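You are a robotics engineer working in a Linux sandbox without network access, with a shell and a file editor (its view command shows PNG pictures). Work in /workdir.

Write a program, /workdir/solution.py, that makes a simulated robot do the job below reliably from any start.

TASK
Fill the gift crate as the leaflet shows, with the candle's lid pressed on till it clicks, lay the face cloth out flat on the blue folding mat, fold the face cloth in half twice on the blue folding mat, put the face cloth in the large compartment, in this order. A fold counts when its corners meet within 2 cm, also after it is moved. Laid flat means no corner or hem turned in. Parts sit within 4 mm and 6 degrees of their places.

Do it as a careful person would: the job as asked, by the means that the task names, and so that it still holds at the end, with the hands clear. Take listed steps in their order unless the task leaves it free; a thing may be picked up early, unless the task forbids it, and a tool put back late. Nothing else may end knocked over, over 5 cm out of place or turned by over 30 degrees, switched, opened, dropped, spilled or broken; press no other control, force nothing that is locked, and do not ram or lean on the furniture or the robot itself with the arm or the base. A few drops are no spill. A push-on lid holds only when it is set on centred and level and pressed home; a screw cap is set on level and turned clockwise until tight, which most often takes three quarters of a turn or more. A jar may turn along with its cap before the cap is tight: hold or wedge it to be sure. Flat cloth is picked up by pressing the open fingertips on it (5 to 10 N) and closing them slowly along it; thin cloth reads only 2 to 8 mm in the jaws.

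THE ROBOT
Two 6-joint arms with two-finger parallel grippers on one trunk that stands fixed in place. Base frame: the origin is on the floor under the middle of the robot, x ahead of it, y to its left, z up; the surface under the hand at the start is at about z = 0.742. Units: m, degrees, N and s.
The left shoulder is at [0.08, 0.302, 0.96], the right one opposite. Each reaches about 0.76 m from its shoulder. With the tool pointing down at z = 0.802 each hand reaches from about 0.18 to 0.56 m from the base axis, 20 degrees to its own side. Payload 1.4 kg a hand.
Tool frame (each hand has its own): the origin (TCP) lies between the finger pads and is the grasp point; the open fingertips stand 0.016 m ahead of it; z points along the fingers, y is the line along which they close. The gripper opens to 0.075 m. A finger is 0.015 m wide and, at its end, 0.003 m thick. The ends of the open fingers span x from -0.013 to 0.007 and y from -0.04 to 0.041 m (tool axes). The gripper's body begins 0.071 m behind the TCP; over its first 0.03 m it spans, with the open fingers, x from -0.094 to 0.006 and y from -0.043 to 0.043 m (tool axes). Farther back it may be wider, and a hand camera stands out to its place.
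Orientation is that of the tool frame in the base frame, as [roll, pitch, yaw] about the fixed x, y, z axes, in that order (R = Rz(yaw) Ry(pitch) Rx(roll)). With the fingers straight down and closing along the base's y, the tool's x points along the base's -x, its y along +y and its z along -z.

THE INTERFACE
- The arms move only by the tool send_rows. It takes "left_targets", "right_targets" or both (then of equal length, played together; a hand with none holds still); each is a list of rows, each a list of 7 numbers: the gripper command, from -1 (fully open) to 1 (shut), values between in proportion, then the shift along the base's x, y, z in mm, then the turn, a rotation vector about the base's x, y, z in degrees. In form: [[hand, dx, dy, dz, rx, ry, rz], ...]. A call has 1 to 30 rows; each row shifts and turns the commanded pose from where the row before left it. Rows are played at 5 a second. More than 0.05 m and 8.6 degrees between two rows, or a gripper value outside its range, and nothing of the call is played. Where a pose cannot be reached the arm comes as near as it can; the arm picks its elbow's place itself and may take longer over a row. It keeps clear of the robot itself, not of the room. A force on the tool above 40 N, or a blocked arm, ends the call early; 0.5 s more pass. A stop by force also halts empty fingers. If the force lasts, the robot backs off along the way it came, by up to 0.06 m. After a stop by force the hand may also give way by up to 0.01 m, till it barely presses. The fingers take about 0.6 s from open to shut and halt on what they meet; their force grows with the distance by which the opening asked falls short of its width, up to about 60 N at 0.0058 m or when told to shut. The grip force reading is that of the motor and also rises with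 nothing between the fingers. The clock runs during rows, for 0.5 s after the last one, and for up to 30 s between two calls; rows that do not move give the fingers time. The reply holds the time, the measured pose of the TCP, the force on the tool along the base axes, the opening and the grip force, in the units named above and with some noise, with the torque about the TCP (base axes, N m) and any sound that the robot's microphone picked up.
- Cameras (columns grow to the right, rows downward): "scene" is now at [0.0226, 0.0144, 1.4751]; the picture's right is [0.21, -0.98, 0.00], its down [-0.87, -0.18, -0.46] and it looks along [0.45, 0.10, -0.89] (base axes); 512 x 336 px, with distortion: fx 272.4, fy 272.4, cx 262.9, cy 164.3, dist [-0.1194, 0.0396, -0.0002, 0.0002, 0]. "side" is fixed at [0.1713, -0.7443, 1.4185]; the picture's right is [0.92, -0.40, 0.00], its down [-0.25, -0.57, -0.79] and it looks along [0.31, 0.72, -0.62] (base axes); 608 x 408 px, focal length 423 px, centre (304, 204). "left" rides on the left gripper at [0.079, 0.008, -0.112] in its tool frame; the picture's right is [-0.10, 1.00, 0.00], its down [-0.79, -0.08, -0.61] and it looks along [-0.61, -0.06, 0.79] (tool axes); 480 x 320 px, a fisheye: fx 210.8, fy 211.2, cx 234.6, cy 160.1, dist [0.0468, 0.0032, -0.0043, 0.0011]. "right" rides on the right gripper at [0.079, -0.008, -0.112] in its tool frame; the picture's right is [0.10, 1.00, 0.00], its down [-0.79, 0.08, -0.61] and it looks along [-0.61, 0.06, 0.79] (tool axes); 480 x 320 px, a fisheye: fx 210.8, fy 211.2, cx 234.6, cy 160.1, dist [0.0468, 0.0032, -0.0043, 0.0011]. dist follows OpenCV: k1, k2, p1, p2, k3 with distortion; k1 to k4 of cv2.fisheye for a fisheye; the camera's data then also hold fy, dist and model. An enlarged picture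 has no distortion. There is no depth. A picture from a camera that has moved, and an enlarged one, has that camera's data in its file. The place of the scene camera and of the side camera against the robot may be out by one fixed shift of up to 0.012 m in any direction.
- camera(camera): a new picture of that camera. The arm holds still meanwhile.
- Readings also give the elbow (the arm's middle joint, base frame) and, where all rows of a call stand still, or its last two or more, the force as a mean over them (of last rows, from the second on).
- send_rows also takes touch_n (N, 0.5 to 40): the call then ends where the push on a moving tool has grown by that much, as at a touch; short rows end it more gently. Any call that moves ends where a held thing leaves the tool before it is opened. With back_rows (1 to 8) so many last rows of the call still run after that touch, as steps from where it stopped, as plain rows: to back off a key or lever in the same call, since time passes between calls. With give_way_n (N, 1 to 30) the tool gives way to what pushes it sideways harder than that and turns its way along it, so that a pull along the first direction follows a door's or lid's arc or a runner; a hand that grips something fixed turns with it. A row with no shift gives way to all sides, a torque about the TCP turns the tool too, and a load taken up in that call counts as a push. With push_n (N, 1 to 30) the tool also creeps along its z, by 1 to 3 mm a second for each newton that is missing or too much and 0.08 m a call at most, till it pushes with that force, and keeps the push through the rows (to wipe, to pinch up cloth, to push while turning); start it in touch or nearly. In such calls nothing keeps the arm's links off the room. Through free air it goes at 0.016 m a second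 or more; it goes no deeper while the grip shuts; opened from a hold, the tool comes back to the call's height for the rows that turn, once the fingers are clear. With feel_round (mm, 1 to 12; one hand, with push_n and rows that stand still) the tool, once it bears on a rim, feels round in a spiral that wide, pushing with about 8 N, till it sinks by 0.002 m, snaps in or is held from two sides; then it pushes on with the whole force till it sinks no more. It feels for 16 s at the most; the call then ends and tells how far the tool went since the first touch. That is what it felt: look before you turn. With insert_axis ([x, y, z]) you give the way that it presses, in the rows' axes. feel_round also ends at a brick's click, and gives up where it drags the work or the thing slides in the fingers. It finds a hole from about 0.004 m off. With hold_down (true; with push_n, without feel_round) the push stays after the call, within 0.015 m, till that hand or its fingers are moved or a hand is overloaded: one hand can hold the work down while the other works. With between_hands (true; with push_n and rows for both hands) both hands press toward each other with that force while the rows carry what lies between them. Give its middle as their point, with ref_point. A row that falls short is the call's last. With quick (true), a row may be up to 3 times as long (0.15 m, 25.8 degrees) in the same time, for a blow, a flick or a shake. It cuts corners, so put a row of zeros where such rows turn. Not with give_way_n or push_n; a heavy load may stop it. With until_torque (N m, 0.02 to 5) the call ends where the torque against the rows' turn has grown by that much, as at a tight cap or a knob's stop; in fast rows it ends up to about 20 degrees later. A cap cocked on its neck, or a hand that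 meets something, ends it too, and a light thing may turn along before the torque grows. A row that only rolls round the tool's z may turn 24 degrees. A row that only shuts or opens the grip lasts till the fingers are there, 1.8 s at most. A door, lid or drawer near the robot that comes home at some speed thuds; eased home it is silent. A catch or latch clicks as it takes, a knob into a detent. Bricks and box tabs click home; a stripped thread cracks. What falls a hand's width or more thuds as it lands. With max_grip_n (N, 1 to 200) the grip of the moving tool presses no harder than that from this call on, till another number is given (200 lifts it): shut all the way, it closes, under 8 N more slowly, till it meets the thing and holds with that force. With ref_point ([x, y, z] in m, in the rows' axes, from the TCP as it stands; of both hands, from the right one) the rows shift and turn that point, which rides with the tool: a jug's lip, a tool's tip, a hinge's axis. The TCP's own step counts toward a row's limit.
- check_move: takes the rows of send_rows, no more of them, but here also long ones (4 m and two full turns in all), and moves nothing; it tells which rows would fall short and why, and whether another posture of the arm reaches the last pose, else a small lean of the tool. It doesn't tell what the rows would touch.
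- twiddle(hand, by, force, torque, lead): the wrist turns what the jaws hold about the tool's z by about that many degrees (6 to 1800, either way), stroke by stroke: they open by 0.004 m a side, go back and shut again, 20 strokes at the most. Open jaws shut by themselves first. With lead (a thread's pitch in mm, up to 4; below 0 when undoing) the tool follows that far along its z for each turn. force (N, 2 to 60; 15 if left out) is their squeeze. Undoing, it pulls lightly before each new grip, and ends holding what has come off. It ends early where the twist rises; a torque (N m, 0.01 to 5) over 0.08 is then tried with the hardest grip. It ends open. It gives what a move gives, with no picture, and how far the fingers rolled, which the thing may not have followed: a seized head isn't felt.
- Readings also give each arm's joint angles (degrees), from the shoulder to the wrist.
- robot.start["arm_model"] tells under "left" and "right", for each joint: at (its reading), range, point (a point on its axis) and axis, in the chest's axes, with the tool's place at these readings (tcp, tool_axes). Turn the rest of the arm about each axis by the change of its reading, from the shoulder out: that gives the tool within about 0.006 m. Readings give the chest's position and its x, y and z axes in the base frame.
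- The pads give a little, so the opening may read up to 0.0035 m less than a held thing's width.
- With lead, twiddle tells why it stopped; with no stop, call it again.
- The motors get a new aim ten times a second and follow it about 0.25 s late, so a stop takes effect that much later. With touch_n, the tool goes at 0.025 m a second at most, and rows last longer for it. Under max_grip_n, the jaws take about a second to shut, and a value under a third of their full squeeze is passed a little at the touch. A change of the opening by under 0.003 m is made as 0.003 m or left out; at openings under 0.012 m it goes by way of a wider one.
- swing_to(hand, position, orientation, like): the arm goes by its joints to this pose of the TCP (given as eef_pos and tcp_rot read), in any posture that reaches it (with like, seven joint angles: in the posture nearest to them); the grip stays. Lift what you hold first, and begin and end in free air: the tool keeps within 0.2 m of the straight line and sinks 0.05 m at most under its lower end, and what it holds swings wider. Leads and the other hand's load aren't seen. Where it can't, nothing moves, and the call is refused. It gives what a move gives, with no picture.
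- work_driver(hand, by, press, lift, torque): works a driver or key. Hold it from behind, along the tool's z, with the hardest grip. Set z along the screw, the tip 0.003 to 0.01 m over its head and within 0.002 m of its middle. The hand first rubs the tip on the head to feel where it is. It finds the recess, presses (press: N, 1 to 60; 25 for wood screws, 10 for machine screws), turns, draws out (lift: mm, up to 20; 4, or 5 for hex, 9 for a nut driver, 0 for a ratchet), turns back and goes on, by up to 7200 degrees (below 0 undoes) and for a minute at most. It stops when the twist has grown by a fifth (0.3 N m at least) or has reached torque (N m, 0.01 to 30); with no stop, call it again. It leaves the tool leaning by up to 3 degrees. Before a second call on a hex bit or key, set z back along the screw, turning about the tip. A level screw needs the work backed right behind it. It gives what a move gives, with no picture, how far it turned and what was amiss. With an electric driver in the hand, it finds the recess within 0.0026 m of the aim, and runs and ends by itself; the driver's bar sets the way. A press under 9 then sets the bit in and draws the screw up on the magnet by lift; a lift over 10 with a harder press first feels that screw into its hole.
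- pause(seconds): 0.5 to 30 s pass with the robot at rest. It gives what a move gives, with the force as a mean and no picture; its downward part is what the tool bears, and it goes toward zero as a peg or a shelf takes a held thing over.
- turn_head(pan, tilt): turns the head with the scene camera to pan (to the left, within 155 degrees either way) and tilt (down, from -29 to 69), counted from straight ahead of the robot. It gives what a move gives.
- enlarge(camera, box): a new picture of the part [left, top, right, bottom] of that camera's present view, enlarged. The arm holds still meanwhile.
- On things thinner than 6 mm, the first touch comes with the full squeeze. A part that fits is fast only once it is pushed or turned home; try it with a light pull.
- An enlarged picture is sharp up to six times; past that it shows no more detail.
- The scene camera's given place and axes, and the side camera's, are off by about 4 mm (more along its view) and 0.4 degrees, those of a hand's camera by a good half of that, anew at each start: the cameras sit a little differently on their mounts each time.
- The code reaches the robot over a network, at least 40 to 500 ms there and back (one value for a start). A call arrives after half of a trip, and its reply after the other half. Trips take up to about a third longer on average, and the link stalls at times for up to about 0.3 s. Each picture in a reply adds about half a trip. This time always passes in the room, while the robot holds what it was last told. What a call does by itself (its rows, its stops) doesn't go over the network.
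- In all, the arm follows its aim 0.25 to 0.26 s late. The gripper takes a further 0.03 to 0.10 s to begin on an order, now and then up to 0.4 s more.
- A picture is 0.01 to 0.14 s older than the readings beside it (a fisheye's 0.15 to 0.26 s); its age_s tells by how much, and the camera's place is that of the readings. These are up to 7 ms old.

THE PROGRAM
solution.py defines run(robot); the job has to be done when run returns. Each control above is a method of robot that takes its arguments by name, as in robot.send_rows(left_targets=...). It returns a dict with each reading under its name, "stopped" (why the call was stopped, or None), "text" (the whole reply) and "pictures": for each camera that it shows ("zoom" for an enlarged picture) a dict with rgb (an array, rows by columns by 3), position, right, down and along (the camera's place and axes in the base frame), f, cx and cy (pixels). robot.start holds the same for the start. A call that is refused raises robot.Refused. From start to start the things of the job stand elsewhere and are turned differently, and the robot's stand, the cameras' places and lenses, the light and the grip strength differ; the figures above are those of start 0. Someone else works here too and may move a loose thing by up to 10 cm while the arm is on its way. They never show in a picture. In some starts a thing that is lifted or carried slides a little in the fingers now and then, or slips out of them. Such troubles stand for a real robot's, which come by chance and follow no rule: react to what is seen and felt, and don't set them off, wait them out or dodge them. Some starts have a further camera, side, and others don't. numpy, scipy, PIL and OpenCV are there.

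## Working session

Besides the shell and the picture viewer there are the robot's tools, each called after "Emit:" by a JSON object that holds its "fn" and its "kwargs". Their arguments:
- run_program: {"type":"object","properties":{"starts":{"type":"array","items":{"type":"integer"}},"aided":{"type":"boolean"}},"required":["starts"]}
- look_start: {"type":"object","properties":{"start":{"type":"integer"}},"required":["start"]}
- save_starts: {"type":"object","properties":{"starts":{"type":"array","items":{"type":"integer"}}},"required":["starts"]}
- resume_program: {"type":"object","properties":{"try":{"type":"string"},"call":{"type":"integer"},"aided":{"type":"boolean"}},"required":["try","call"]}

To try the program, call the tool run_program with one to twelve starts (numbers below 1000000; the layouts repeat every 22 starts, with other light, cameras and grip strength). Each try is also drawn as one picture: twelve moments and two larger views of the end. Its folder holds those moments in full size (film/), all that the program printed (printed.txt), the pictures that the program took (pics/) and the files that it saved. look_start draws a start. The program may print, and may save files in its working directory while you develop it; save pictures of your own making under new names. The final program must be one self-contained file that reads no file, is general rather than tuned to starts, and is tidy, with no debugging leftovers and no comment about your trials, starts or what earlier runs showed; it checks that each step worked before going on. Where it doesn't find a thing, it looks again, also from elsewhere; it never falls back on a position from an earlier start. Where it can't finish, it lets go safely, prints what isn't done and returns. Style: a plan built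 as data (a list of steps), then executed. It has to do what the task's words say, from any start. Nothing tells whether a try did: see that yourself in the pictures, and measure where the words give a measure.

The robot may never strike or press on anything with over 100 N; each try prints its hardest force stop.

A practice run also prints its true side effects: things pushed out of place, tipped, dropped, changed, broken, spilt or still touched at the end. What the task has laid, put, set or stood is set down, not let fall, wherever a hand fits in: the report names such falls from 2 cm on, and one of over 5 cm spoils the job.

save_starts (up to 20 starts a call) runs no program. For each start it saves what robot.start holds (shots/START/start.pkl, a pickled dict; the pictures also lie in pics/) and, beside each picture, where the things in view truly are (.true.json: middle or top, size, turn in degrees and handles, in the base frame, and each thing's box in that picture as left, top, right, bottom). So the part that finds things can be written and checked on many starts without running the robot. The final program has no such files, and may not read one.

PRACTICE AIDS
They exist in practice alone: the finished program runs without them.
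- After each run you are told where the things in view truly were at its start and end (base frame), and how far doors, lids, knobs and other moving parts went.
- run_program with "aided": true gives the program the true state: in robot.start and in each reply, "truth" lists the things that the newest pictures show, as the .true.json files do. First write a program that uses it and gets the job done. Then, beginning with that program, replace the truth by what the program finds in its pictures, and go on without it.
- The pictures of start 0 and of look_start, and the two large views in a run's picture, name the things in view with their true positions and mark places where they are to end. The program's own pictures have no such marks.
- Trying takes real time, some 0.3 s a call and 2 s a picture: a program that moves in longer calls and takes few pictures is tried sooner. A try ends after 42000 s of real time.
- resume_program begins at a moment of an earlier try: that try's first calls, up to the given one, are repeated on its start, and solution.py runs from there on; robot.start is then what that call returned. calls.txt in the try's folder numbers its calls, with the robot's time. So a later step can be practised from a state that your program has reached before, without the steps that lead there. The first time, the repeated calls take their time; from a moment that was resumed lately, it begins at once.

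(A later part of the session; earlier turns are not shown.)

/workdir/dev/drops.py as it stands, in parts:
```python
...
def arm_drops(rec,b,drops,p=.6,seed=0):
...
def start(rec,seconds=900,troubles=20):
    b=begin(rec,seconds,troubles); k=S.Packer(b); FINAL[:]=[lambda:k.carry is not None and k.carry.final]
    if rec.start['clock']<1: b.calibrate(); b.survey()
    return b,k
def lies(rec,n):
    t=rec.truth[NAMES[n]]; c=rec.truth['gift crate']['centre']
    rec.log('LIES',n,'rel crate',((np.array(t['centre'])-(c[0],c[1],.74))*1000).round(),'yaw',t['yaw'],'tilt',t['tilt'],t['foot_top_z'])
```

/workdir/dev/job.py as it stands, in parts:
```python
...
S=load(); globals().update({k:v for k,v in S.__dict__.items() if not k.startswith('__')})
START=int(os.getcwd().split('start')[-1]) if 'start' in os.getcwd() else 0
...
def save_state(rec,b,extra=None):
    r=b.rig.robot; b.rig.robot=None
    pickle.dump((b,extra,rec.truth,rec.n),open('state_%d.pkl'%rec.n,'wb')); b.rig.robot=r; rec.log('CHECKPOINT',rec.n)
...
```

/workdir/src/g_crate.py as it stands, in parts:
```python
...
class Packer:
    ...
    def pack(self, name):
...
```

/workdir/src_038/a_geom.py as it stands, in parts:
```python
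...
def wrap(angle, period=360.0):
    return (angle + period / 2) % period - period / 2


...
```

```bash
cd /workdir
cp -r src src_040; cat src/e_plan.py; cat src/f_bench.py
```

```text
# ---------------------------------------------------------------- planning

TIP = np.array([0.003, 0.0, 0.0145])
TRUNK_X, TRUNK_Z = 0.168, 0.9

# sections of a finger in the tool's axes, in millimetres: z, front x, back x, thickness
FINGER = ((14.5, 6, -3, 2.5), (9, 7, -8.5, 4), (4, 7, -13, 5), (-3, 7, -20, 6), (-11, 7, -27, 8),
          (-20, 9, -36, 11), (-30, 11, -46, 17), (-40, 14, -60, 24), (-55, 18, -88, 31))


def hand_balls(hand):
    """Balls that cover the shut hand: their centres, their radii, and how they move as the jaws open."""
    balls = [(x, side * thick / 2, z, thick / 2, side / 2) for z, front, back, thick in FINGER
             for x in np.linspace(back + thick / 2.5, front - thick / 2.5, 5) for side in (-1, 1)]
    balls += [(-44 + 40 * np.cos(angle), 38 * np.sin(angle), -81, 10, 0) for angle in np.arange(14) * np.pi / 7]
    balls += [(-44, 0, z, 34, 0) for z in (-105, -145, -185)] + [(x, 0, -126, 9, 0) for x in (10, 35, 60)]
    balls += [(84, y - 8 * SIDE[hand], -124, 15, 0) for y in (-7, 7)]
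    balls = np.array(balls, float)
    centres = balls[:, :3] / 1000
    return centres, balls[:, 3] / 1000 + 0.025 * np.maximum(norm(centres) - 0.03, 0), balls[:, 4:] * EY


HAND_BALLS = {hand: hand_balls(hand) for hand in HANDS}


def gaps_to(things, points, radii):
    """How far each ball is from the nearest of the things, up to 0.03."""
    radii = np.broadcast_to(radii, points.shape[:-1])
    gaps = np.full(radii.shape, 0.03)
    for thing in things:
        near = (np.abs(thing.pose.local(points) - thing.middle) - thing.half).max(-1) < radii + 0.03
        gaps[near] = np.minimum(gaps[near], thing.distance(points[near]) - radii[near])
    return gaps


def hand_clearance(arm, poses, widths, things):
    """For each tool pose, the least gap of the fingers to the things, and of the rest of the hand also to table and trunk."""
    centres, radii, opens = HAND_BALLS[arm.hand]
    points = poses(centres + np.reshape(widths, (-1, 1, 1)) * opens)
    gaps, ends = gaps_to(things, points, radii), centres[:, 2] > -0.025
    x, z = points[..., 0] - arm.errors[9], points[..., 2]
    room = np.minimum(z - MAT_Z, np.maximum(x - TRUNK_X, z - TRUNK_Z)) - radii
    return gaps[:, ends].min(1), np.minimum(gaps, room)[:, ~ends].min(1)


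def hand_gaps(poses):
    """For each pair of tool poses, given by hand, how near the two hands come to each other."""
    left, right = (poses[hand](HAND_BALLS[hand][0]) for hand in HANDS)
    return (norm(left[:, :, None] - right[:, None]) - HAND_BALLS["left"][1][:, None] - HAND_BALLS["right"][1]).min((1, 2))


def awkwardness(arm, poses, widths, things, rise):
    """A cost for each tool pose: infinite where the arm can't hold it and rise from it, or the hand has no room."""
    margin = np.minimum(arm.margin(poses), arm.margin(poses.raised(rise)))
    costs, fine = np.full(len(margin), np.inf), margin > 0.3
    if fine.any():
        poses = poses[fine]
        fingers, body = hand_clearance(arm, poses, np.broadcast_to(widths, fine.shape)[fine], things)
        twist = np.abs(arm.chain.inverse(poses)[0] - arm.chain.limits.mean(1))[:, 4:].sum(1)
        costs[fine] = np.where((fingers > -0.001) & (body > -0.002), 0, np.inf) + 0.25 * twist ** 2 + (
            np.exp(-margin[fine, None] / (4, 16)).sum(1) * 2 + 4 * np.exp(-fingers / 0.002) + 6 * np.exp(-body / 0.006))
    return costs


def fingertips_at(point, heading, tilt, roll=0.0):
    """The tool's pose with the fingertips at the point, set forward so that the pads bear right above it."""
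    axes = attitude(heading, tilt, roll)
    return Pose(point + 0.00019 * np.clip(tilt - 21, -34, 34) * direction(heading) - axes @ TIP, axes)


@dataclass
class Hold:
    """The tool's pose and tilt in a part's frame, the width between the jaws, and how much wider they may open."""
    tool: Pose
    tilt: float
    width: float
    spare: float
    cost: float


def hold_at(point, heading, tilt, width, spare, cost):
    """A hold from lengths in millimetres."""
    return Hold(fingertips_at(np.array(point) / 1000, heading, tilt), tilt, width / 1000, spare / 1000,
                cost + ((tilt - 15) / 40) ** 2)


# where round parts may be taken: height of the fingertips, width there, and a cost for a poor grip
GRIPS = {"shower gel": ((70.5, 18.6, 0.6), (46, 28, 0), (36, 28, 0.3)),
         "lotion": ((70.5, 18.6, 0.6), (46, 28, 0), (36, 28, 0.3)),
         "lip balm": ((58, 18, 0.6), (50, 18, 0), (36, 18, 0.3)),
         "bath salts": ((53, 34, 0.8), (47, 34, 0), (34, 34, 0.3)),
         "candle": ((38, 35.2, 3), (28, 38, 0.6), (24, 38, 0)),
         "lid": ((6.5, 39.2, 1.5), (4, 39.2, 0))}

# where shut fingertips take hold of a part to slide it over the table, how far it may be slid, and how far they bear down
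HOOKS = {"crate": ([(-0.106, 0, 0.030), (-0.106, 0.075, 0.030)], 0.042, 0.0),
         "divider": ([(-0.106, 0, 0.026), (0.106, 0, 0.026)], 0.12, 0.004),
         "insert": ([(x / 1000, 0, 0.020) for x, radius in HOLES.values() if radius > 12], 0.12, 0.0),
         "lid": ([(x / 1000, 0, 0.013) for x in (8, 0, -8, -14)], 0.06, 0.012)}


def roll_of(part):
    """By how many degrees, in quarter turns, the part has rolled over about its length."""
    return 90 * round(np.degrees(np.arctan2(*part.pose.R[2, 1:])) / 90)


def end_holds(part, roll):
    """Holds from above near the ends of a long box that has rolled over so far."""
    turn = about(EX, -roll)
    top, width = Pose(part.middle + turn[:, 2] * part.half, turn), 2000 * abs(turn[:, 1] @ part.half)
    holds = [hold_at((x, 0, -deep), heading, tilt, width, spare, ((abs(x) - 55) / 20) ** 2 + (6 - deep) / 5 + (20 - spare) / 4)
             for x in (-80, -65, -50, -35, 35, 50, 65, 80) for deep in (4, 11) for heading in (0, 180)
             for tilt in range(-10, 61, 10) for spare in (12, 20)]
    return [replace(hold, tool=top @ hold.tool) for hold in holds]


FACE_HOLDS = [hold_at((x, 0, 34), 0, tilt, 6, 22, ((x + 35) / 15) ** 2) for x in range(-50, 41, 15) for tilt in range(-40, 51, 10)]


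def holds_of(part):
    """The ways to hold the part, and the turns that leave it looking the same."""
    tilts = range(-10, 71, 5)
    if part.round:
        tilts = range(-175, 181, 5) if part.fallen else tilts
        holds = [hold_at((0, 0, z), 0, tilt, width, 16, cost) for z, width, cost in GRIPS[part.name] for tilt in tilts]
        return holds, range(0, 360, 10)
    if part.fallen:
        return [hold for hold in end_holds(part, roll_of(part)) if (part.pose @ hold.tool)(TIP)[2] > TABLE_Z - 0.001], (0,)
    if part.name == "divider":
        return FACE_HOLDS, (0, 180)
    webs, tilts = ((-56.4, 12, 1.5), (-8, 32, 0), (46.4, 11, 1)), np.r_[0:30:5, 30:56:2.5]
    return ([hold_at((x, 0, 16), heading, tilt, width, 14, cost)
             for x, width, cost in webs for heading in (-90, 90) for tilt in tilts[tilts <= 45]]
            + [hold_at((x, 0, 12), heading, tilt, 52, 18, (x / 70) ** 2)
               for x in range(-75, 76, 25) for heading in (0, 180) for tilt in tilts]), (0,)


@dataclass
class Carry:
    """One carry of a part: the arm, its hold, the tool's pose in the part's frame, and where the part goes."""
    arm: Arm
    hold: Hold
    grip: Pose
    place: Pose
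    final: bool


class Planner:
    """Rates the ways to take and place one part among the other things. After failed tries it favours other holds."""

    def __init__(self, part, arms, things, failures=0):
        self.part, self.arms, self.things = part, arms, things
        holds, turns = holds_of(part)
        centres, radii, _ = HAND_BALLS["right"]
        self.holds = [hold for hold in holds if (part.distance(part.pose(hold.tool(centres))) > radii)[centres[:, 2] < -0.07].all()]
        self.grips = (stack([level((0, 0, 0), turn) for turn in turns] * len(self.holds))
                      @ stack([hold.tool for hold in self.holds for _ in turns]))
        self.tilts = np.array([hold.tilt for hold in self.holds])
        self.widths, self.spares, self.costs = np.repeat(
            [(hold.width, hold.spare, hold.cost / 2) for hold in self.holds], len(turns), 0).T
        self.costs += np.clip(failures - 1, 0, 3) * (np.random.default_rng(failures).random(len(self.costs)) < 0.93)

    def rate(self, hand, pose, entries=None):
        """For each hold, the least cost and the grip that has it, with the part at the pose.

        A pose in a seat comes with the two poses from which the part enters it, with one or the other end first.
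        """
        even = np.abs((pose @ self.grips).R[:, 2, 1]) < (0.12 if self.part.round else 0.7)
        arm, grips, widths, costs = self.arms[hand], self.grips[even], self.widths[even], np.where(even, self.costs, np.inf)
        if entries is None:
            costs[even] += awkwardness(arm, pose @ grips, widths + self.spares[even], self.things, 0.02)
        else:
            tools = entries[np.int_(grips.R[:, 0, 0] <= 0)] @ grips
            costs[even] += (awkwardness(arm, pose @ grips, widths + 0.004, self.things, 0)
                            + awkwardness(arm, tools, widths, self.things, 0.012) + np.clip(14 - arm.margin(tools), 0, 9) / 2)
        costs = costs.reshape(len(self.holds), -1)
        return costs.min(1), self.grips[np.arange(len(costs)) * costs.shape[1] + costs.argmin(1)]

    def cost_to_take(self, pose):
        return min(self.rate(hand, pose)[0].min() for hand in HANDS)

    def carry(self, goal, entries, tilts, stages):
        """The first carry on the cheapest way to the goal, or None.

        The part may be retaken at the stages; its last hold should be tilted within the given span.
        """
        poses = [self.part.pose] + stages
        rated = [{hand: self.rate(hand, pose) for hand in HANDS} for pose in poses]
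        seat = self.rate("right", goal, entries)
        seat[0][:] += 2 * np.abs(self.tilts - np.clip(self.tilts, *tilts))
        best = [(np.inf, None)] * len(poses)
        for i in list(range(len(poses))) * 2 + [0]:
            ends = [(hand, poses[j], rated[j][hand], best[j][0] + 2)
                    for j in range(1, len(poses)) for hand in HANDS if j != i]
            for hand, pose, (costs, grips), onward in [("right", goal, seat, 0.0)] + ends:
                totals = rated[i][hand][0] + costs + onward
                k = totals.argmin()
                if totals[k] < best[i][0]:
                    grip = rated[i][hand][1][k]
                    place = pose @ grips[k] @ grip.inv()
                    best[i] = totals[k], Carry(self.arms[hand], self.holds[k], grip, place, pose is goal)
        return best[0][1]

    def hand_over(self):
        """The carry that takes the fallen part up, and the one with which the other hand takes it over from its top; or None."""
        part, rolled = self.part, roll_of(self.part)
        holds = [hold for hold in end_holds(part, 0) if hold.cost < 1.5 and hold.spare > 0.015] if part.holes else [
            replace(hold, tool=level((0, 0, 0), turn) @ hold.tool) for hold in FACE_HOLDS if hold.cost < 1.5 for turn in (0, 180)]
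        grips = stack([hold.tool for hold in holds])
        turns = [about(EX, rolled * share) for share in (0.22, 0.5, 0.78)]
        if abs(rolled) > 90:
            turns = [about(EY, pitch) @ about(EX, roll) for pitch in (-35, 0, 35) for roll in (-90, 90)]
        places = stack([Pose((x, 0, 0.88), about(UP, yaw) @ turn) for x in (0.36, 0.42) for yaw in range(0, 360, 20) for turn in turns])
        best, least = None, np.inf
        for giver, taker in (self.arms.values(), reversed(self.arms.values())):
            taking, edge_grips = self.rate(giver.hand, part.pose)
            receiving = np.array([awkwardness(taker, places @ hold.tool, 0.04, [], 0.04) + hold.cost for hold in holds])
            for i in np.argsort(taking)[:20]:
                gaps = hand_gaps({giver.hand: stack([edge_grips[i]]), taker.hand: grips})
                costs = (taking[i] + awkwardness(giver, places @ edge_grips[i], FULL_OPENING, [], 0.04) + receiving
                         + np.where(gaps > 0.055, 0, np.inf)[:, None])
                j, k = np.unravel_index(costs.argmin(), costs.shape)
                if costs[j, k] < least:
                    least, best = costs[j, k], (Carry(giver, self.holds[i], edge_grips[i], places[k], False),
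                                                Carry(taker, holds[j], grips[j], Pose(), False))
        return best


def trail(part, hook, shift):
    """The poses that the part slides through when its hook is drawn by the shift. Wedged in a hole, it turns little."""
    pose, inertia = part.pose, (part.half[0] ** 2 + part.half[1] ** 2) * (1.5 if part.holes else 0.25)
    for _ in range(12):
        lever = at_height(pose(hook) - pose(part.middle), 0) * (not part.round)
        turn = np.cross(lever, shift / 12) / (inertia + lever @ lever)
        pose = Pose(pose.p + shift / 12 + lever - rotation(turn) @ lever, rotation(turn) @ pose.R)
        yield pose


def least_room(part, things):
    """How near the part may come to the things as it is slid: hardly nearer than it is, if they are close already."""
    gap = gaps_to(things, part.pose(part.hull), 0).min()
    return min(0.006, gap - 0.001, 1.5 * gap)


def plan_slide(part, arms, things, cost_at, gain):
    """The arm, first tool pose, shift and end of a slide that lowers cost_at by at least the gain, or None."""
    hooks, farthest, down = HOOKS.get(part.name, ([], 0, 0))
    arm = min(arms.values(), key=lambda arm: norm(part.pose.p - arm.chain.base))
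    room, best, least = least_room(part, things), None, cost_at(part.pose) - gain
    for hook in hooks if least > 2 else []:
        out = bearing(part.pose(hook) - arm.chain.base)
        tools = stack([fingertips_at(part.pose(hook), out, tilt, roll)
                       for tilt in np.arange(0, 76, 2.5) for roll in (-110, -90, -65, -45, 0, 45, 65, 90, 110)])
        first = awkwardness(arm, tools, 0, things, 0.03)
        tools, first = tools[first < np.inf], first[first < np.inf]
        outward = unit(at_height(part.pose(hook) - part.pose(part.middle), 0))
        ways = [-outward] if part.name == "divider" else [way for way in map(direction, range(90, 271, 18))
                                                          if part.name != "crate" or way @ outward > 0.92]
        for way in ways if len(first) else []:
            for step, pose in enumerate(trail(part, hook, farthest * way), 1):
                if gaps_to(things, pose(part.hull), 0).min() < room:
                    break
                if step % 3 == 0:
                    shift = way * farthest * step / 12
                    costs = first + sum(awkwardness(arm, tools.shifted(shift * s - down / 2 * UP), 0, things, 0) for s in (0.5, 1))
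                    total = costs.min() / 6 + step / 12 + cost_at(pose)
                    if total < least:
                        best, least = (arm, tools[costs.argmin()], shift, pose), total
        if best and part.round:
            break
    return best


def plan_drag(part, arms, things, spot):
    """The arm, the width of its jaws, the tool's pose and the shift that take the part by its middle nearer to the spot, or None."""
    middle, hull, room = part.pose(part.middle), part.pose(part.hull), least_room(part, things)
    shifts = [length * direction(angle) for length in (0.04, 0.08, 0.12) for angle in range(0, 360, 30)]
    shifts = [shift for shift in shifts if norm(middle + shift - spot) < norm(middle - spot)
              and gaps_to(things, hull + np.linspace(0 * shift, shift, 9)[:, None], 0).min() > room]
    best, least = None, np.inf
    for arm, width in product(arms.values(), np.linspace(2 * part.half[0] + 0.012, FULL_OPENING, 3)):
        axes = np.array([attitude(bearing(middle - arm.chain.base) + turn, tilt, roll)
                         for turn in (-30, 0, 30) for tilt in range(0, 66, 5) for roll in range(-120, 121, 15)])
        tips = middle + 0.004 * axes[:, :, 2]
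        tools = Pose(tips - axes @ TIP, axes)[tips[:, 2] - np.abs(axes[:, 2, 1]) * width / 2 > MAT_Z]
        skew = np.abs(tools.R[:, :, 1] @ part.pose.R[:, 2])
        first = awkwardness(arm, tools, width, things + [part], 0.03) + 8 * skew * np.sqrt(1 - skew ** 2 + 1e-9)
        tools, first = tools[np.argsort(first)[:12]], np.sort(first)[:12]
        for shift in shifts if (first < np.inf).any() else []:
            costs = first + 30 * norm(middle + shift - spot)
            costs += sum(awkwardness(arm, tools.shifted(shift * s), width, things, 0.03) for s in (0.5, 1)) / 4
            if costs.min() < least:
                best, least = (arm, width, tools[costs.argmin()], shift), costs.min()
    return best


@dataclass
class Station:
    """A point of a stroke with cloth.

    It gives the place of the fingertips (the lower one's height), the bearing from the inner to the outer finger,
    how far the tips lean that way, by how many degrees these two may give, the width of the jaws,
    and the hand's best tilt about the line between the fingers, with its leeway.
    """
    point: np.ndarray
    facing: float
    lean: float = 0.0
    give: tuple = (30, 30)
    width: float = 0.004
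    tilt: tuple = (20, 35)


def plan_stroke(arm, stations, things):
    """The cost and the tool's poses of the way that keeps closest to the stations; the cost is infinite if there is none."""
    def turns(axis, angles):
        return np.array([about(axis, angle) for angle in angles])

    def clear(a, b):
        centres, radii, _ = HAND_BALLS[arm.hand]
        body, way = centres[:, 2] < -0.07, stack([a.toward(b, share) for share in np.linspace(0, 1, 9)])
        return gaps_to(things, way(centres[body]), radii[body]).min() > 0.007

    def follow(heading):
        total, poses, before = 0.0, [], None
        for station in stations:
            spans = [np.linspace(-give, give, 7 if give else 1) for give in station.give] + [np.arange(-20, 60, 7.5)]
            axes = (turns(UP, station.facing + spans[0])[:, None, None] @ turns(-EY, station.lean + spans[1])[:, None]
                    @ np.array([attitude(heading, tilt) for tilt in spans[2]])).reshape(-1, 3, 3)
            choices = np.stack(np.meshgrid(*spans, indexing="ij"), -1).reshape(-1, 3)
            tools = Pose(station.point - axes @ TIP + np.abs(axes[:, 2, 1:2]) * station.width / 2 * UP, axes)
            costs = awkwardness(arm, tools, station.width, things, -0.006)
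            costs += norm((choices - (0, 0, station.tilt[0])) / (25, 25, station.tilt[1])) ** 2
            costs += 0 if before is None else norm((choices - before) / 25) ** 2
            best = next((i for i in np.argsort(costs)[:40] if clear(poses[-1] if poses else tools[i].raised(0.07), tools[i])), None)
            if best is None or costs[best] == np.inf:
                return np.inf, poses
            total, before = total + costs[best], choices[best]
            poses.append(tools[best])
        return total / len(stations), poses

    return min(map(follow, (-90, 90)), key=lambda way: way[0])


def plan_way(arm, target, things):
    """Tool poses, a row apart, of the lowest way to the target that keeps the hand and its load clear."""
    def between(a, b, stride):
        q_a, q_b = arm.joints_for(a)[0], arm.joints_for(b)[0]
        middle = arm.pose_at((q_a + q_b) / 2)
        length = max(max(norm(end.p - middle.p), end.angle_to(middle) / 175) for end in (a, b))
        return [arm.pose_at(q) for q in np.linspace(q_a, q_b, int(2 * length / stride + 1.95))]

    start, width = arm.aim, max(arm.opening, 0.06 * (arm.load is None))
    for lift in np.arange(0, 0.2, 0.015):
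        a, b = (end.at_height(max(end.p[2], min(start.p[2], target.p[2]) + lift)) for end in (start, target))
        poses = stack(between(a, b, 0.015))
        gap = np.min(hand_clearance(arm, poses, width, things))
        if arm.load:
            points = poses(arm.held(arm.load.hull))
            gap = min(gap, gaps_to(things, points, 0.004).min(), points[..., 2].min() - MAT_Z)
        if gap > 0.014 and poses.p[:, 2].min() > MAT_Z + 0.025:
            break
    return [pose for ends in ((start, a), (a, b), (b, target)) for pose in between(*ends, 0.04)[1:]]


# ---------------------------------------------------------------- the workplace

PARKED = {hand: Pose((0.26, 0.50 * SIDE[hand], 0.95), attitude(0, 10)) for hand in HANDS}
HEAD_TILT = 54
SURE, LIKELY = 0.68, 0.5

# hand poses for calibration: offset from the mat's middle (y toward the hand's side), inward heading, tilt
CALIBRATION = (((-0.02, 0.16, 0.14), 40, 10), ((0.06, 0.16, 0.12), 0, 25), ((0.11, 0.16, 0.12), 35, 35),
               ((0.0, 0.15, 0.12), 95, 15), ((-0.07, 0.15, 0.12), 40, 25))


class Bench:
    """Knows what stands where on the table, and takes the hands about among it."""

    def __init__(self, robot):
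        self.rig = Rig(robot)
        self.arms = self.rig.arms
        self.parts = make_parts()
        self.fixtures = {"trunk": Part("trunk", "", [box((0, 160), 420, (700, 970))], pose=Pose()),
                         "holder": Part("holder", "", [box(45, 25, (0, 17))], holes=[box(50, 7, (5, 30))]),
                         "leaflet": Part("leaflet", "white", [box(3, 210, (0, 300))]),
                         "heap": Part("heap", "cloth", [cylinder(90, (0, 35)), cylinder(60, (0, 55))])}
        self.mat = None

    def things(self, *but):
        return [thing for thing in (*self.parts.values(), *self.fixtures.values())
                if thing.pose is not None and thing not in but]

    def find_mat(self):
        """Finds the mat and fixes the head camera's seat by its grid. Returns points of bare table."""
        rig = self.rig
        rig.move(PARKED)
        table = CHART[100:350:10, 80:620:10].reshape(-1, 3) + TABLE_Z * UP
        for pan in (0, 15, -15):
            whole = rig.turn_head(pan, HEAD_TILT)
            rig.balance("scene", whole, table)
            rough = rough_mat(whole)
            if rough is None:
                continue
            view = rig.look("scene", rough([(x, y, 0) for x in (-0.18, 0.18) for y in (-0.19, 0.19)]))
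            camera = locate_camera(view, rough, 0.015, 1.5)
            if camera is not None:
                seen = view.reported @ camera.inv() @ rough
                self.mat = level(view.on_plane(view.project(seen.p), MAT_Z), seen.yaw)
                rig.head_seat = view.reported.inv() @ self.mat @ rough.inv() @ camera
                self.note_fixtures(rig.place_camera("scene", whole))
                return table[whole.lookup(shrink(whole.mask("table"), 5), whole.project(table))]
        raise Failed("the folding mat is not to be seen")

    def note_fixtures(self, view):
        foot = leaflet_foot(view, self.mat)
        self.fixtures["leaflet"].pose = foot and foot @ Pose(R=about(EY, 15))
        cloth = CHART[largest_blob(shrink(chart_of(view, view.mask("cloth"), TABLE_Z + 0.02), 5))]
        self.fixtures["heap"].pose = level(at_height(cloth.mean(0), TABLE_Z)) if len(cloth) else None

    def calibrate(self):
        """Ties the head camera and both arms to the mat's grid."""
        table = self.find_mat()
        for index, (offset, heading, tilt) in enumerate(CALIBRATION * 2):
            poses = {}
            for hand, arm in self.arms.items():
                pose = Pose(self.mat(np.multiply(offset, (1, SIDE[hand], 1 + index // 5 * 0.3))),
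                            attitude(-heading * SIDE[hand], tilt))
                nearer = stack([pose.shifted(-0.01 * step * EX) for step in range(20)])
                poses[hand] = nearer[np.argmax(arm.margin(nearer) > 5)]
            self.rig.move(poses, ease=4)
            for hand, arm in self.arms.items():
                view = self.rig.look(hand)
                if index == 0:
                    self.rig.balance(hand, view, table)
                camera = locate_camera(view, self.mat)
                if camera is not None:
                    arm.learn(camera)
            if index >= 4 and all(len(arm.sightings) >= 4 for arm in self.arms.values()):
                return
        raise Failed("the hand cameras can't make out the mat's grid")

    def travel(self, targets, widths=None, ease=0):
        """Takes the hands over everything to their targets; a hand with no target is parked."""
        paths = {}
        for hand, arm in self.arms.items():
            target = targets.get(hand, PARKED[hand])
            if hand in targets or norm(target.p - arm.aim.p) > 0.01:
                paths[hand] = plan_way(arm, target, self.things(arm.load))
        stopped = paths and self.rig.move(paths, ease=ease, widths=widths)
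        if stopped:
            raise Failed(f"a hand was stopped on its way: {stopped}")

    def hover(self, arm, pose, width=None):
        """Takes the hand to the pose and lets it come to rest there."""
        self.travel({arm.hand: pose}, {arm.hand: arm.width if width is None else width}, ease=4)
        self.rig.come_to_rest(arm)

    def settle(self, part, pose):
        """Notes the part's pose; what is seated in it goes along."""
        for other in self.parts.values():
            if other.seated_in is part:
                self.settle(other, pose @ part.pose.inv() @ other.pose)
        part.pose = pose

    def close_look(self, part, poses, leeway=None):
        """The best sighting of the part near one of the poses in an enlarged picture from the head."""
        view = self.rig.look("scene", poses[0](part.hull), 0.035)
        leeway = doubt(5, 1, 0, 4 * part.shows_yaw(poses[0])) if leeway is None else leeway
        return best_of(track(view, part, pose, leeway, self.things()) for pose in poses)

    def accept(self, part, sighting, least=LIKELY):
        """Notes where the part is if the sighting is good enough; returns whether it is."""
        good = sighting is not None and sighting.quality > least
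        if good:
            self.settle(part, sighting.pose)
        return good

    def tiles(self, x=0.12):
        return [self.rig.look("scene", self.mat([(x, y + 0.2, 0), (x, y - 0.2, 0), (x + 0.24, y, 0.03), (x - 0.27, y, 0)]))
                for y in (0.38, 0, -0.38)]

    def outlooks(self):
        """Sets of pictures of the table: from the head, from the head turned to each side, and from the hands."""
        self.travel({})
        yield self.tiles() + self.tiles(-0.08)
        yield [self.rig.look("scene")]
        for hand, side in SIDE.items():
            self.travel({hand: Pose((0.36, 0.05 * side, 0.95), attitude(0, 20))})
            self.rig.turn_head(35 * side, HEAD_TILT)
            views = [self.rig.look("scene", (x, 0.58 * side, TABLE_Z), 0.16) for x in (0.35, 0.65)]
            self.rig.turn_head(0, HEAD_TILT)
            yield views
        for heading in (-25, 25):
            self.travel({hand: Pose((0.5, 0.3 * side, 0.93), attitude(heading * side, 10)) for hand, side in SIDE.items()})
            views = [self.rig.look(hand) for hand in HANDS]
            self.travel({})
            yield views

    def search(self, part, views):
        """Close sightings of whatever may be the part in these pictures."""
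        others = self.things(part)
        if part.name == "divider" and self.fixtures["holder"].pose:
            blinds = self.things(part, self.parts["crate"])
            rough = [pose for fallen in (False, True) for pose in rough_poses(views, part, blinds, fallen)[:1]]
            return [fit_patch(self.rig.look("scene", pose(part.hull), 0.06), part, pose, others) for pose in rough]
        rough = [spot(view, part, others, upright=part.name == "crate") for view in views]
        rough = [sighting.pose for sighting in rough if sighting and sighting.quality > 0.35]
        if part.name == "crate":
            return [self.close_look(part, [pose]) for pose in rough]
        return [fit_edges(self.rig.look("scene", pose(part.hull), 0.045), part, pose, others) for pose in rough]

    def find(self, part, *guesses, mistrust=0.0):
        """Looks for the part where it was, then at the guesses and all over the table, any way up. Mistrust makes it look longer."""
        self.travel({})
        best = part.pose and self.close_look(part, [part.pose])
        if self.accept(part, best, SURE + mistrust):
            return
        best = best_of([best] + [self.close_look(part, [pose]) for pose in guesses])
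        for views in self.outlooks():
            best = best_of([best] + self.search(part, views))
            if self.accept(part, best, 0.6 + mistrust):
                return
        if not self.accept(part, best):
            raise Failed(f"the {part.name} is not to be seen")

    def survey(self):
        """Brings the poses of the crate and the loose parts up to date, as far as they show from the head."""
        self.travel({})
        views = self.tiles()
        loose = [part for part in self.parts.values() if not part.seated_in]
        # a part that stands behind another shows more surely once the other is known
        for _ in range(2):
            loose = [part for part in loose
                     if not self.accept(part, best_of(spot(view, part, self.things(), upright=True) for view in views), SURE)]
        for part in loose:
            if part.pose is None:
                self.find(part)
        divider = self.parts["divider"]
        if not divider.seated_in:
            self.fixtures["holder"].pose = divider.pose.at_height(TABLE_Z)
```

```bash
cd /workdir && cat src/j_main.py dev/x_whole.py dev/clothlog.py dev/sum.sh; ls runs | tail -30; df -h . | tail -1
```

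```text
# ---------------------------------------------------------------- the job

GIFTS = ("lip balm", "lotion", "shower gel", "candle", "bath salts")
SETBACKS = 6


@dataclass
class Step:
    """A step of the job. Its action checks its own result; if that fails, the job goes on so many steps back."""
    words: str
    action: callable
    back: int = 0


def make_plan(bench, packer, folder):
    return [
        Step("calibrate the cameras and arms on the folding mat", bench.calibrate),
        Step("find the crate and what goes in it", bench.survey),
        Step("slide the divider into its slots", partial(packer.pack, "divider")),
        Step("lay the cork insert behind the divider", partial(packer.pack, "insert")),
        Step("find the gifts again", bench.survey),
        *(Step(f"stand the {name} in its hole", partial(packer.pack, name)) for name in GIFTS),
        Step("press the lid on the candle till it clicks", partial(packer.pack, "lid")),
        Step("lay the face cloth out flat on the mat", folder.spread),
        Step("fold the face cloth in half", partial(folder.fold, 1), back=1),
        Step("fold the face cloth in half again", partial(folder.fold, 2), back=2),
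        Step("put the face cloth in the large compartment", folder.stow, back=3),
        Step("make sure that the crate is still filled as the leaflet shows", packer.confirm),
    ]


def run(robot):
    bench = Bench(robot)
    packer, folder = Packer(bench), Folder(bench)
    plan, done, setbacks = make_plan(bench, packer, folder), 0, 0
    while done < len(plan) and setbacks < SETBACKS:
        step = plan[done]
        try:
            step.action()
            done += 1
        except Exception as failure:
            print(f"Could not {step.words}: {failure}")
            done, setbacks = done - step.back, setbacks + 1
            try:
                packer.free_hands()
                bench.travel({})
            except Exception as failure:
                print(f"Could not clear the hands: {failure}")
    print("Not done: " + "; ".join(step.words for step in plan[done:]) if done < len(plan) else "All steps are done.")
from clothlog import *
def whole(rec,seconds=900,troubles=9,keep=None,extra=None):
    b=begin(rec,seconds,troubles); say=log_cloth(rec,b,False); B=S.Bench; w=rec.wrap
    if extra: extra(rec,b,say)
    for n in('spread','fold','stow'): w(S.Folder,n,pre=lambda f,*a,n=n:(rec.log(n.upper(),*a),save_state(rec,b)))
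    for n in('by_two_corners','by_top_corners','by_one_corner','by_diagonal','by_tip'): w(S.Folder,n,pre=lambda f,*a,n=n:rec.log(' ',n,*[getattr(k,'__name__',k) for k in a],'len %.0f'%(1000*f.outline.longest_way()[1])))
    w(S.Outline,'fold_error',post=lambda r,*a:rec.log('  fold_error %.1f'%(1000*r)))
    w(S.Packer,'pack',pre=lambda k,n:save_state(rec,b))
    def once(r): S.Bench=B; return b
    if keep:
        mp=S.make_plan; S.make_plan=lambda *a:[mp(*a)[i] for i in keep]
    S.Bench=once; S.run(rec)
CLOTH=(0,1,11,12,13,14)
def extra(rec,b,say):
    force={'f2':START%3!=0,'st':True}; fe=S.Outline.fold_error; F=S.Folder; fo,st=F.fold,F.stow; now=['']
    def err(o,L):
        e=fe(o,L)
        if L==4 and force.get(now[0]): force[now[0]]=False; rec.log('  FORCED'); return .05
        return e
    S.Outline.fold_error=err
    F.fold=lambda f,L:(now.__setitem__(0,'f%d'%L),fo(f,L)); F.stow=lambda f:(now.__setitem__(0,'st'),st(f))
@trial
def run(rec):
    whole(rec,1100,10)
from job import *
def log_cloth(rec,b,peek=True):
    w=rec.wrap; log=rec.log; mm=lambda v:(np.asarray(v)*1000).round().astype(int).tolist(); of=open('outlines.pkl','wb')
    def say(tag):
        t=rec.truth['face cloth']; log(' CLOTH',tag,mm(np.array(t['own_corners'])-rec.truth['blue folding mat']['top']),'top',round(1000*(t['top_z']-.742)),'open',t['lies_open'])
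    def looked(o,f,layers=1):
        o=f.outline; say('look'); q=o.quad(); pickle.dump((rec.n,o.points,b.rig.gains['scene'],(b.rig.head_seat.p,b.rig.head_seat.R),(b.mat.p,b.mat.R)),of); of.flush()
        log('  quad',[mm(b.mat.local(q[k].point)[:2]) for k in(('near','left'),('near','right'),('far','right'),('far','left'))],'area %.2f'%o.openness,'corners',[(*mm(b.mat.local(c.point)[:2]),round(float(c.flaw),1)) for c in o.corners if c.flaw<3.5])
    w(S.Folder,'look',post=looked)
    def desc(s):
        def att(T):
            y=T.R[:,1]*np.sign(s.poses[0].R[:,1]@-s.nip.inward); return '%d/%d/%d'%(bearing(y),np.degrees(np.arcsin(y[2])),np.degrees(np.arctan2(-T.R[2,0],-T.R[2,2])))
        return '%s %.1f %s %s > %s %s'%(s.arm.hand[0],s.cost,mm(b.mat.local(s.nip.anchor)[:2]),att(s.poses[0]),mm(b.mat.local(s.poses[-1](TIP))),att(s.poses[-1])) if s.cost<np.inf else s.arm.hand[0]+' NO@%d'%(len(s.poses)-1)
    w(S.Folder,'perform',pre=lambda f,ss,**k:log('PERFORM',' | '.join(map(desc,ss))))
    w(S.Outline,'shift_in',post=lambda r,*a:log('  shift',None if r is None else mm(r[:2])))
    def hands(tag,pic):
        def f(*a,**k):
            ss=[x for x in a if isinstance(x,(tuple,list))][-1]
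            log('  '+tag,' | '.join('%s o %.1f F %s tip %s'%(s.arm.hand[0],s.arm.opening*1000,s.arm.force.round(),mm(b.mat.local(s.arm.pose(TIP)))) for s in ss))
            if pic and peek:
                for s in ss: b.rig.look(s.arm.hand,s.arm.pose(TIP),pic)
                say(tag)
        return f
    w(S.Folder,'pinch',post=hands('pinched',.06)); w(S.Folder,'carry',post=hands('carried',.08))
    w(S.Folder,'line_up',post=hands('lined',.09)); w(S.Folder,'let_go',post=hands('released',.1))
    return say
# sum.sh RUN [pattern]: one-screen digest of a batch
for d in /workdir/runs/$1_start*; do echo "== ${d##*start}: $(grep -E "${2:-PRINT|  ! |SLIDE|HOME|QUIT|Traceback|Error}" $d/log.txt | sed -E 's/HOME ([a-z ]+) \[.*/+\1/; s/(SLIDE [a-z]+).*/\1/; s/; the commanded pose is now the measured one//; s/send_rows//; s/ +/ /g' | cut -c1-130 | tr '\n' ' ')"; done
037_start490
037_start491
037_start492
037_start493
037_start494
037_start495
038_start484
038_start485
038_start486
038_start487
038_start488
038_start489
038_start490
038_start491
038_start492
038_start493
038_start494
038_start495
039_start496
039_start497
039_start498
039_start499
039_start500
039_start501
039_start502
039_start503
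039_start504
039_start505
039_start506
039_start507
/dev/vda        252G   51G   32G  62% /
```

```bash
cd /workdir && cat > dev/x.py <<'E'
from drops import *
@trial
def run(rec):
    b,k=start(rec,520,8); arm_drops(rec,b,{'divider':1} if START in(510,511,513) else {'insert':1},.6)
    rec.wrap(S.Packer,'advance',pre=lambda k,p:(lies(rec,p.name),save_state(rec,b)))
    rec.wrap(S.Packer,'free_hands',pre=lambda k:save_state(rec,b))
    for n in('divider',) if START in(510,511,513) else ('divider','insert'): k.pack(n)
E
cat dev/job.py; cat solution.py; L="[13,1]" timeout 500 python3 dev/mock.py 0 2>&1 | grep -v HIT | tail -30
```

```text
from instr import *
S=load(); globals().update({k:v for k,v in S.__dict__.items() if not k.startswith('__')})
START=int(os.getcwd().split('start')[-1]) if 'start' in os.getcwd() else 0
class Quit(BaseException): pass
def save_state(rec,b,extra=None):
    r=b.rig.robot; b.rig.robot=None
    pickle.dump((b,extra,rec.truth,rec.n),open('state_%d.pkl'%rec.n,'wb')); b.rig.robot=r; rec.log('CHECKPOINT',rec.n)
def begin(rec,seconds=1e9,troubles=99):
    ctx={}; w=instrument(S,rec,ctx); t0=rec.clock; n=[0]
    def pr(*a):
        rec.log('PRINT',*a); n[0]+=1
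        if n[0]>troubles: raise Quit
    S.print=pr
    def guard(*a,**k):
        if rec.clock-t0>seconds: raise Quit
    w(S.Rig,'call',pre=guard)
    if rec.start['clock']>1:
        b,extra=restore(rec); del b.robot; b.rig.robot=rec
    else: b=S.Bench(rec)
    ctx['bench']=b; rec.wrap=w; return b
def trial(fn):
    def f(rec):
        try: fn(rec)
        except Quit: rec.log('QUIT')
    return guarded(f)
ORDER=('divider','insert','lip balm','lotion','shower gel','candle','bath salts','lid')
import sys; sys.path.insert(0,'/workdir/dev')
from x import run
13 [1 2]  SLIDE crate right [-107.6    0.3   30. ] [ 0.21 -0.05 -0.98] [-42.   0.   0.] to [ 0.488 -0.38   0.74 ] 0
13 [16 33]  SLIDE insert right [19.8  2.9 20. ] [ 0.8  -0.19 -0.57] [-97.1 -70.5   0. ] to [ 0.688 -0.534  0.74 ] -163
13 [123 273]  SLIDE lid right [13.8  2.8 13. ] [ 0.8   0.27 -0.54] [ -0. -60.   0.] to [ 0.719 -0.137  0.74 ] -7
13 clock 334 cpu 19.5
1 clock 292 cpu 17.3
```

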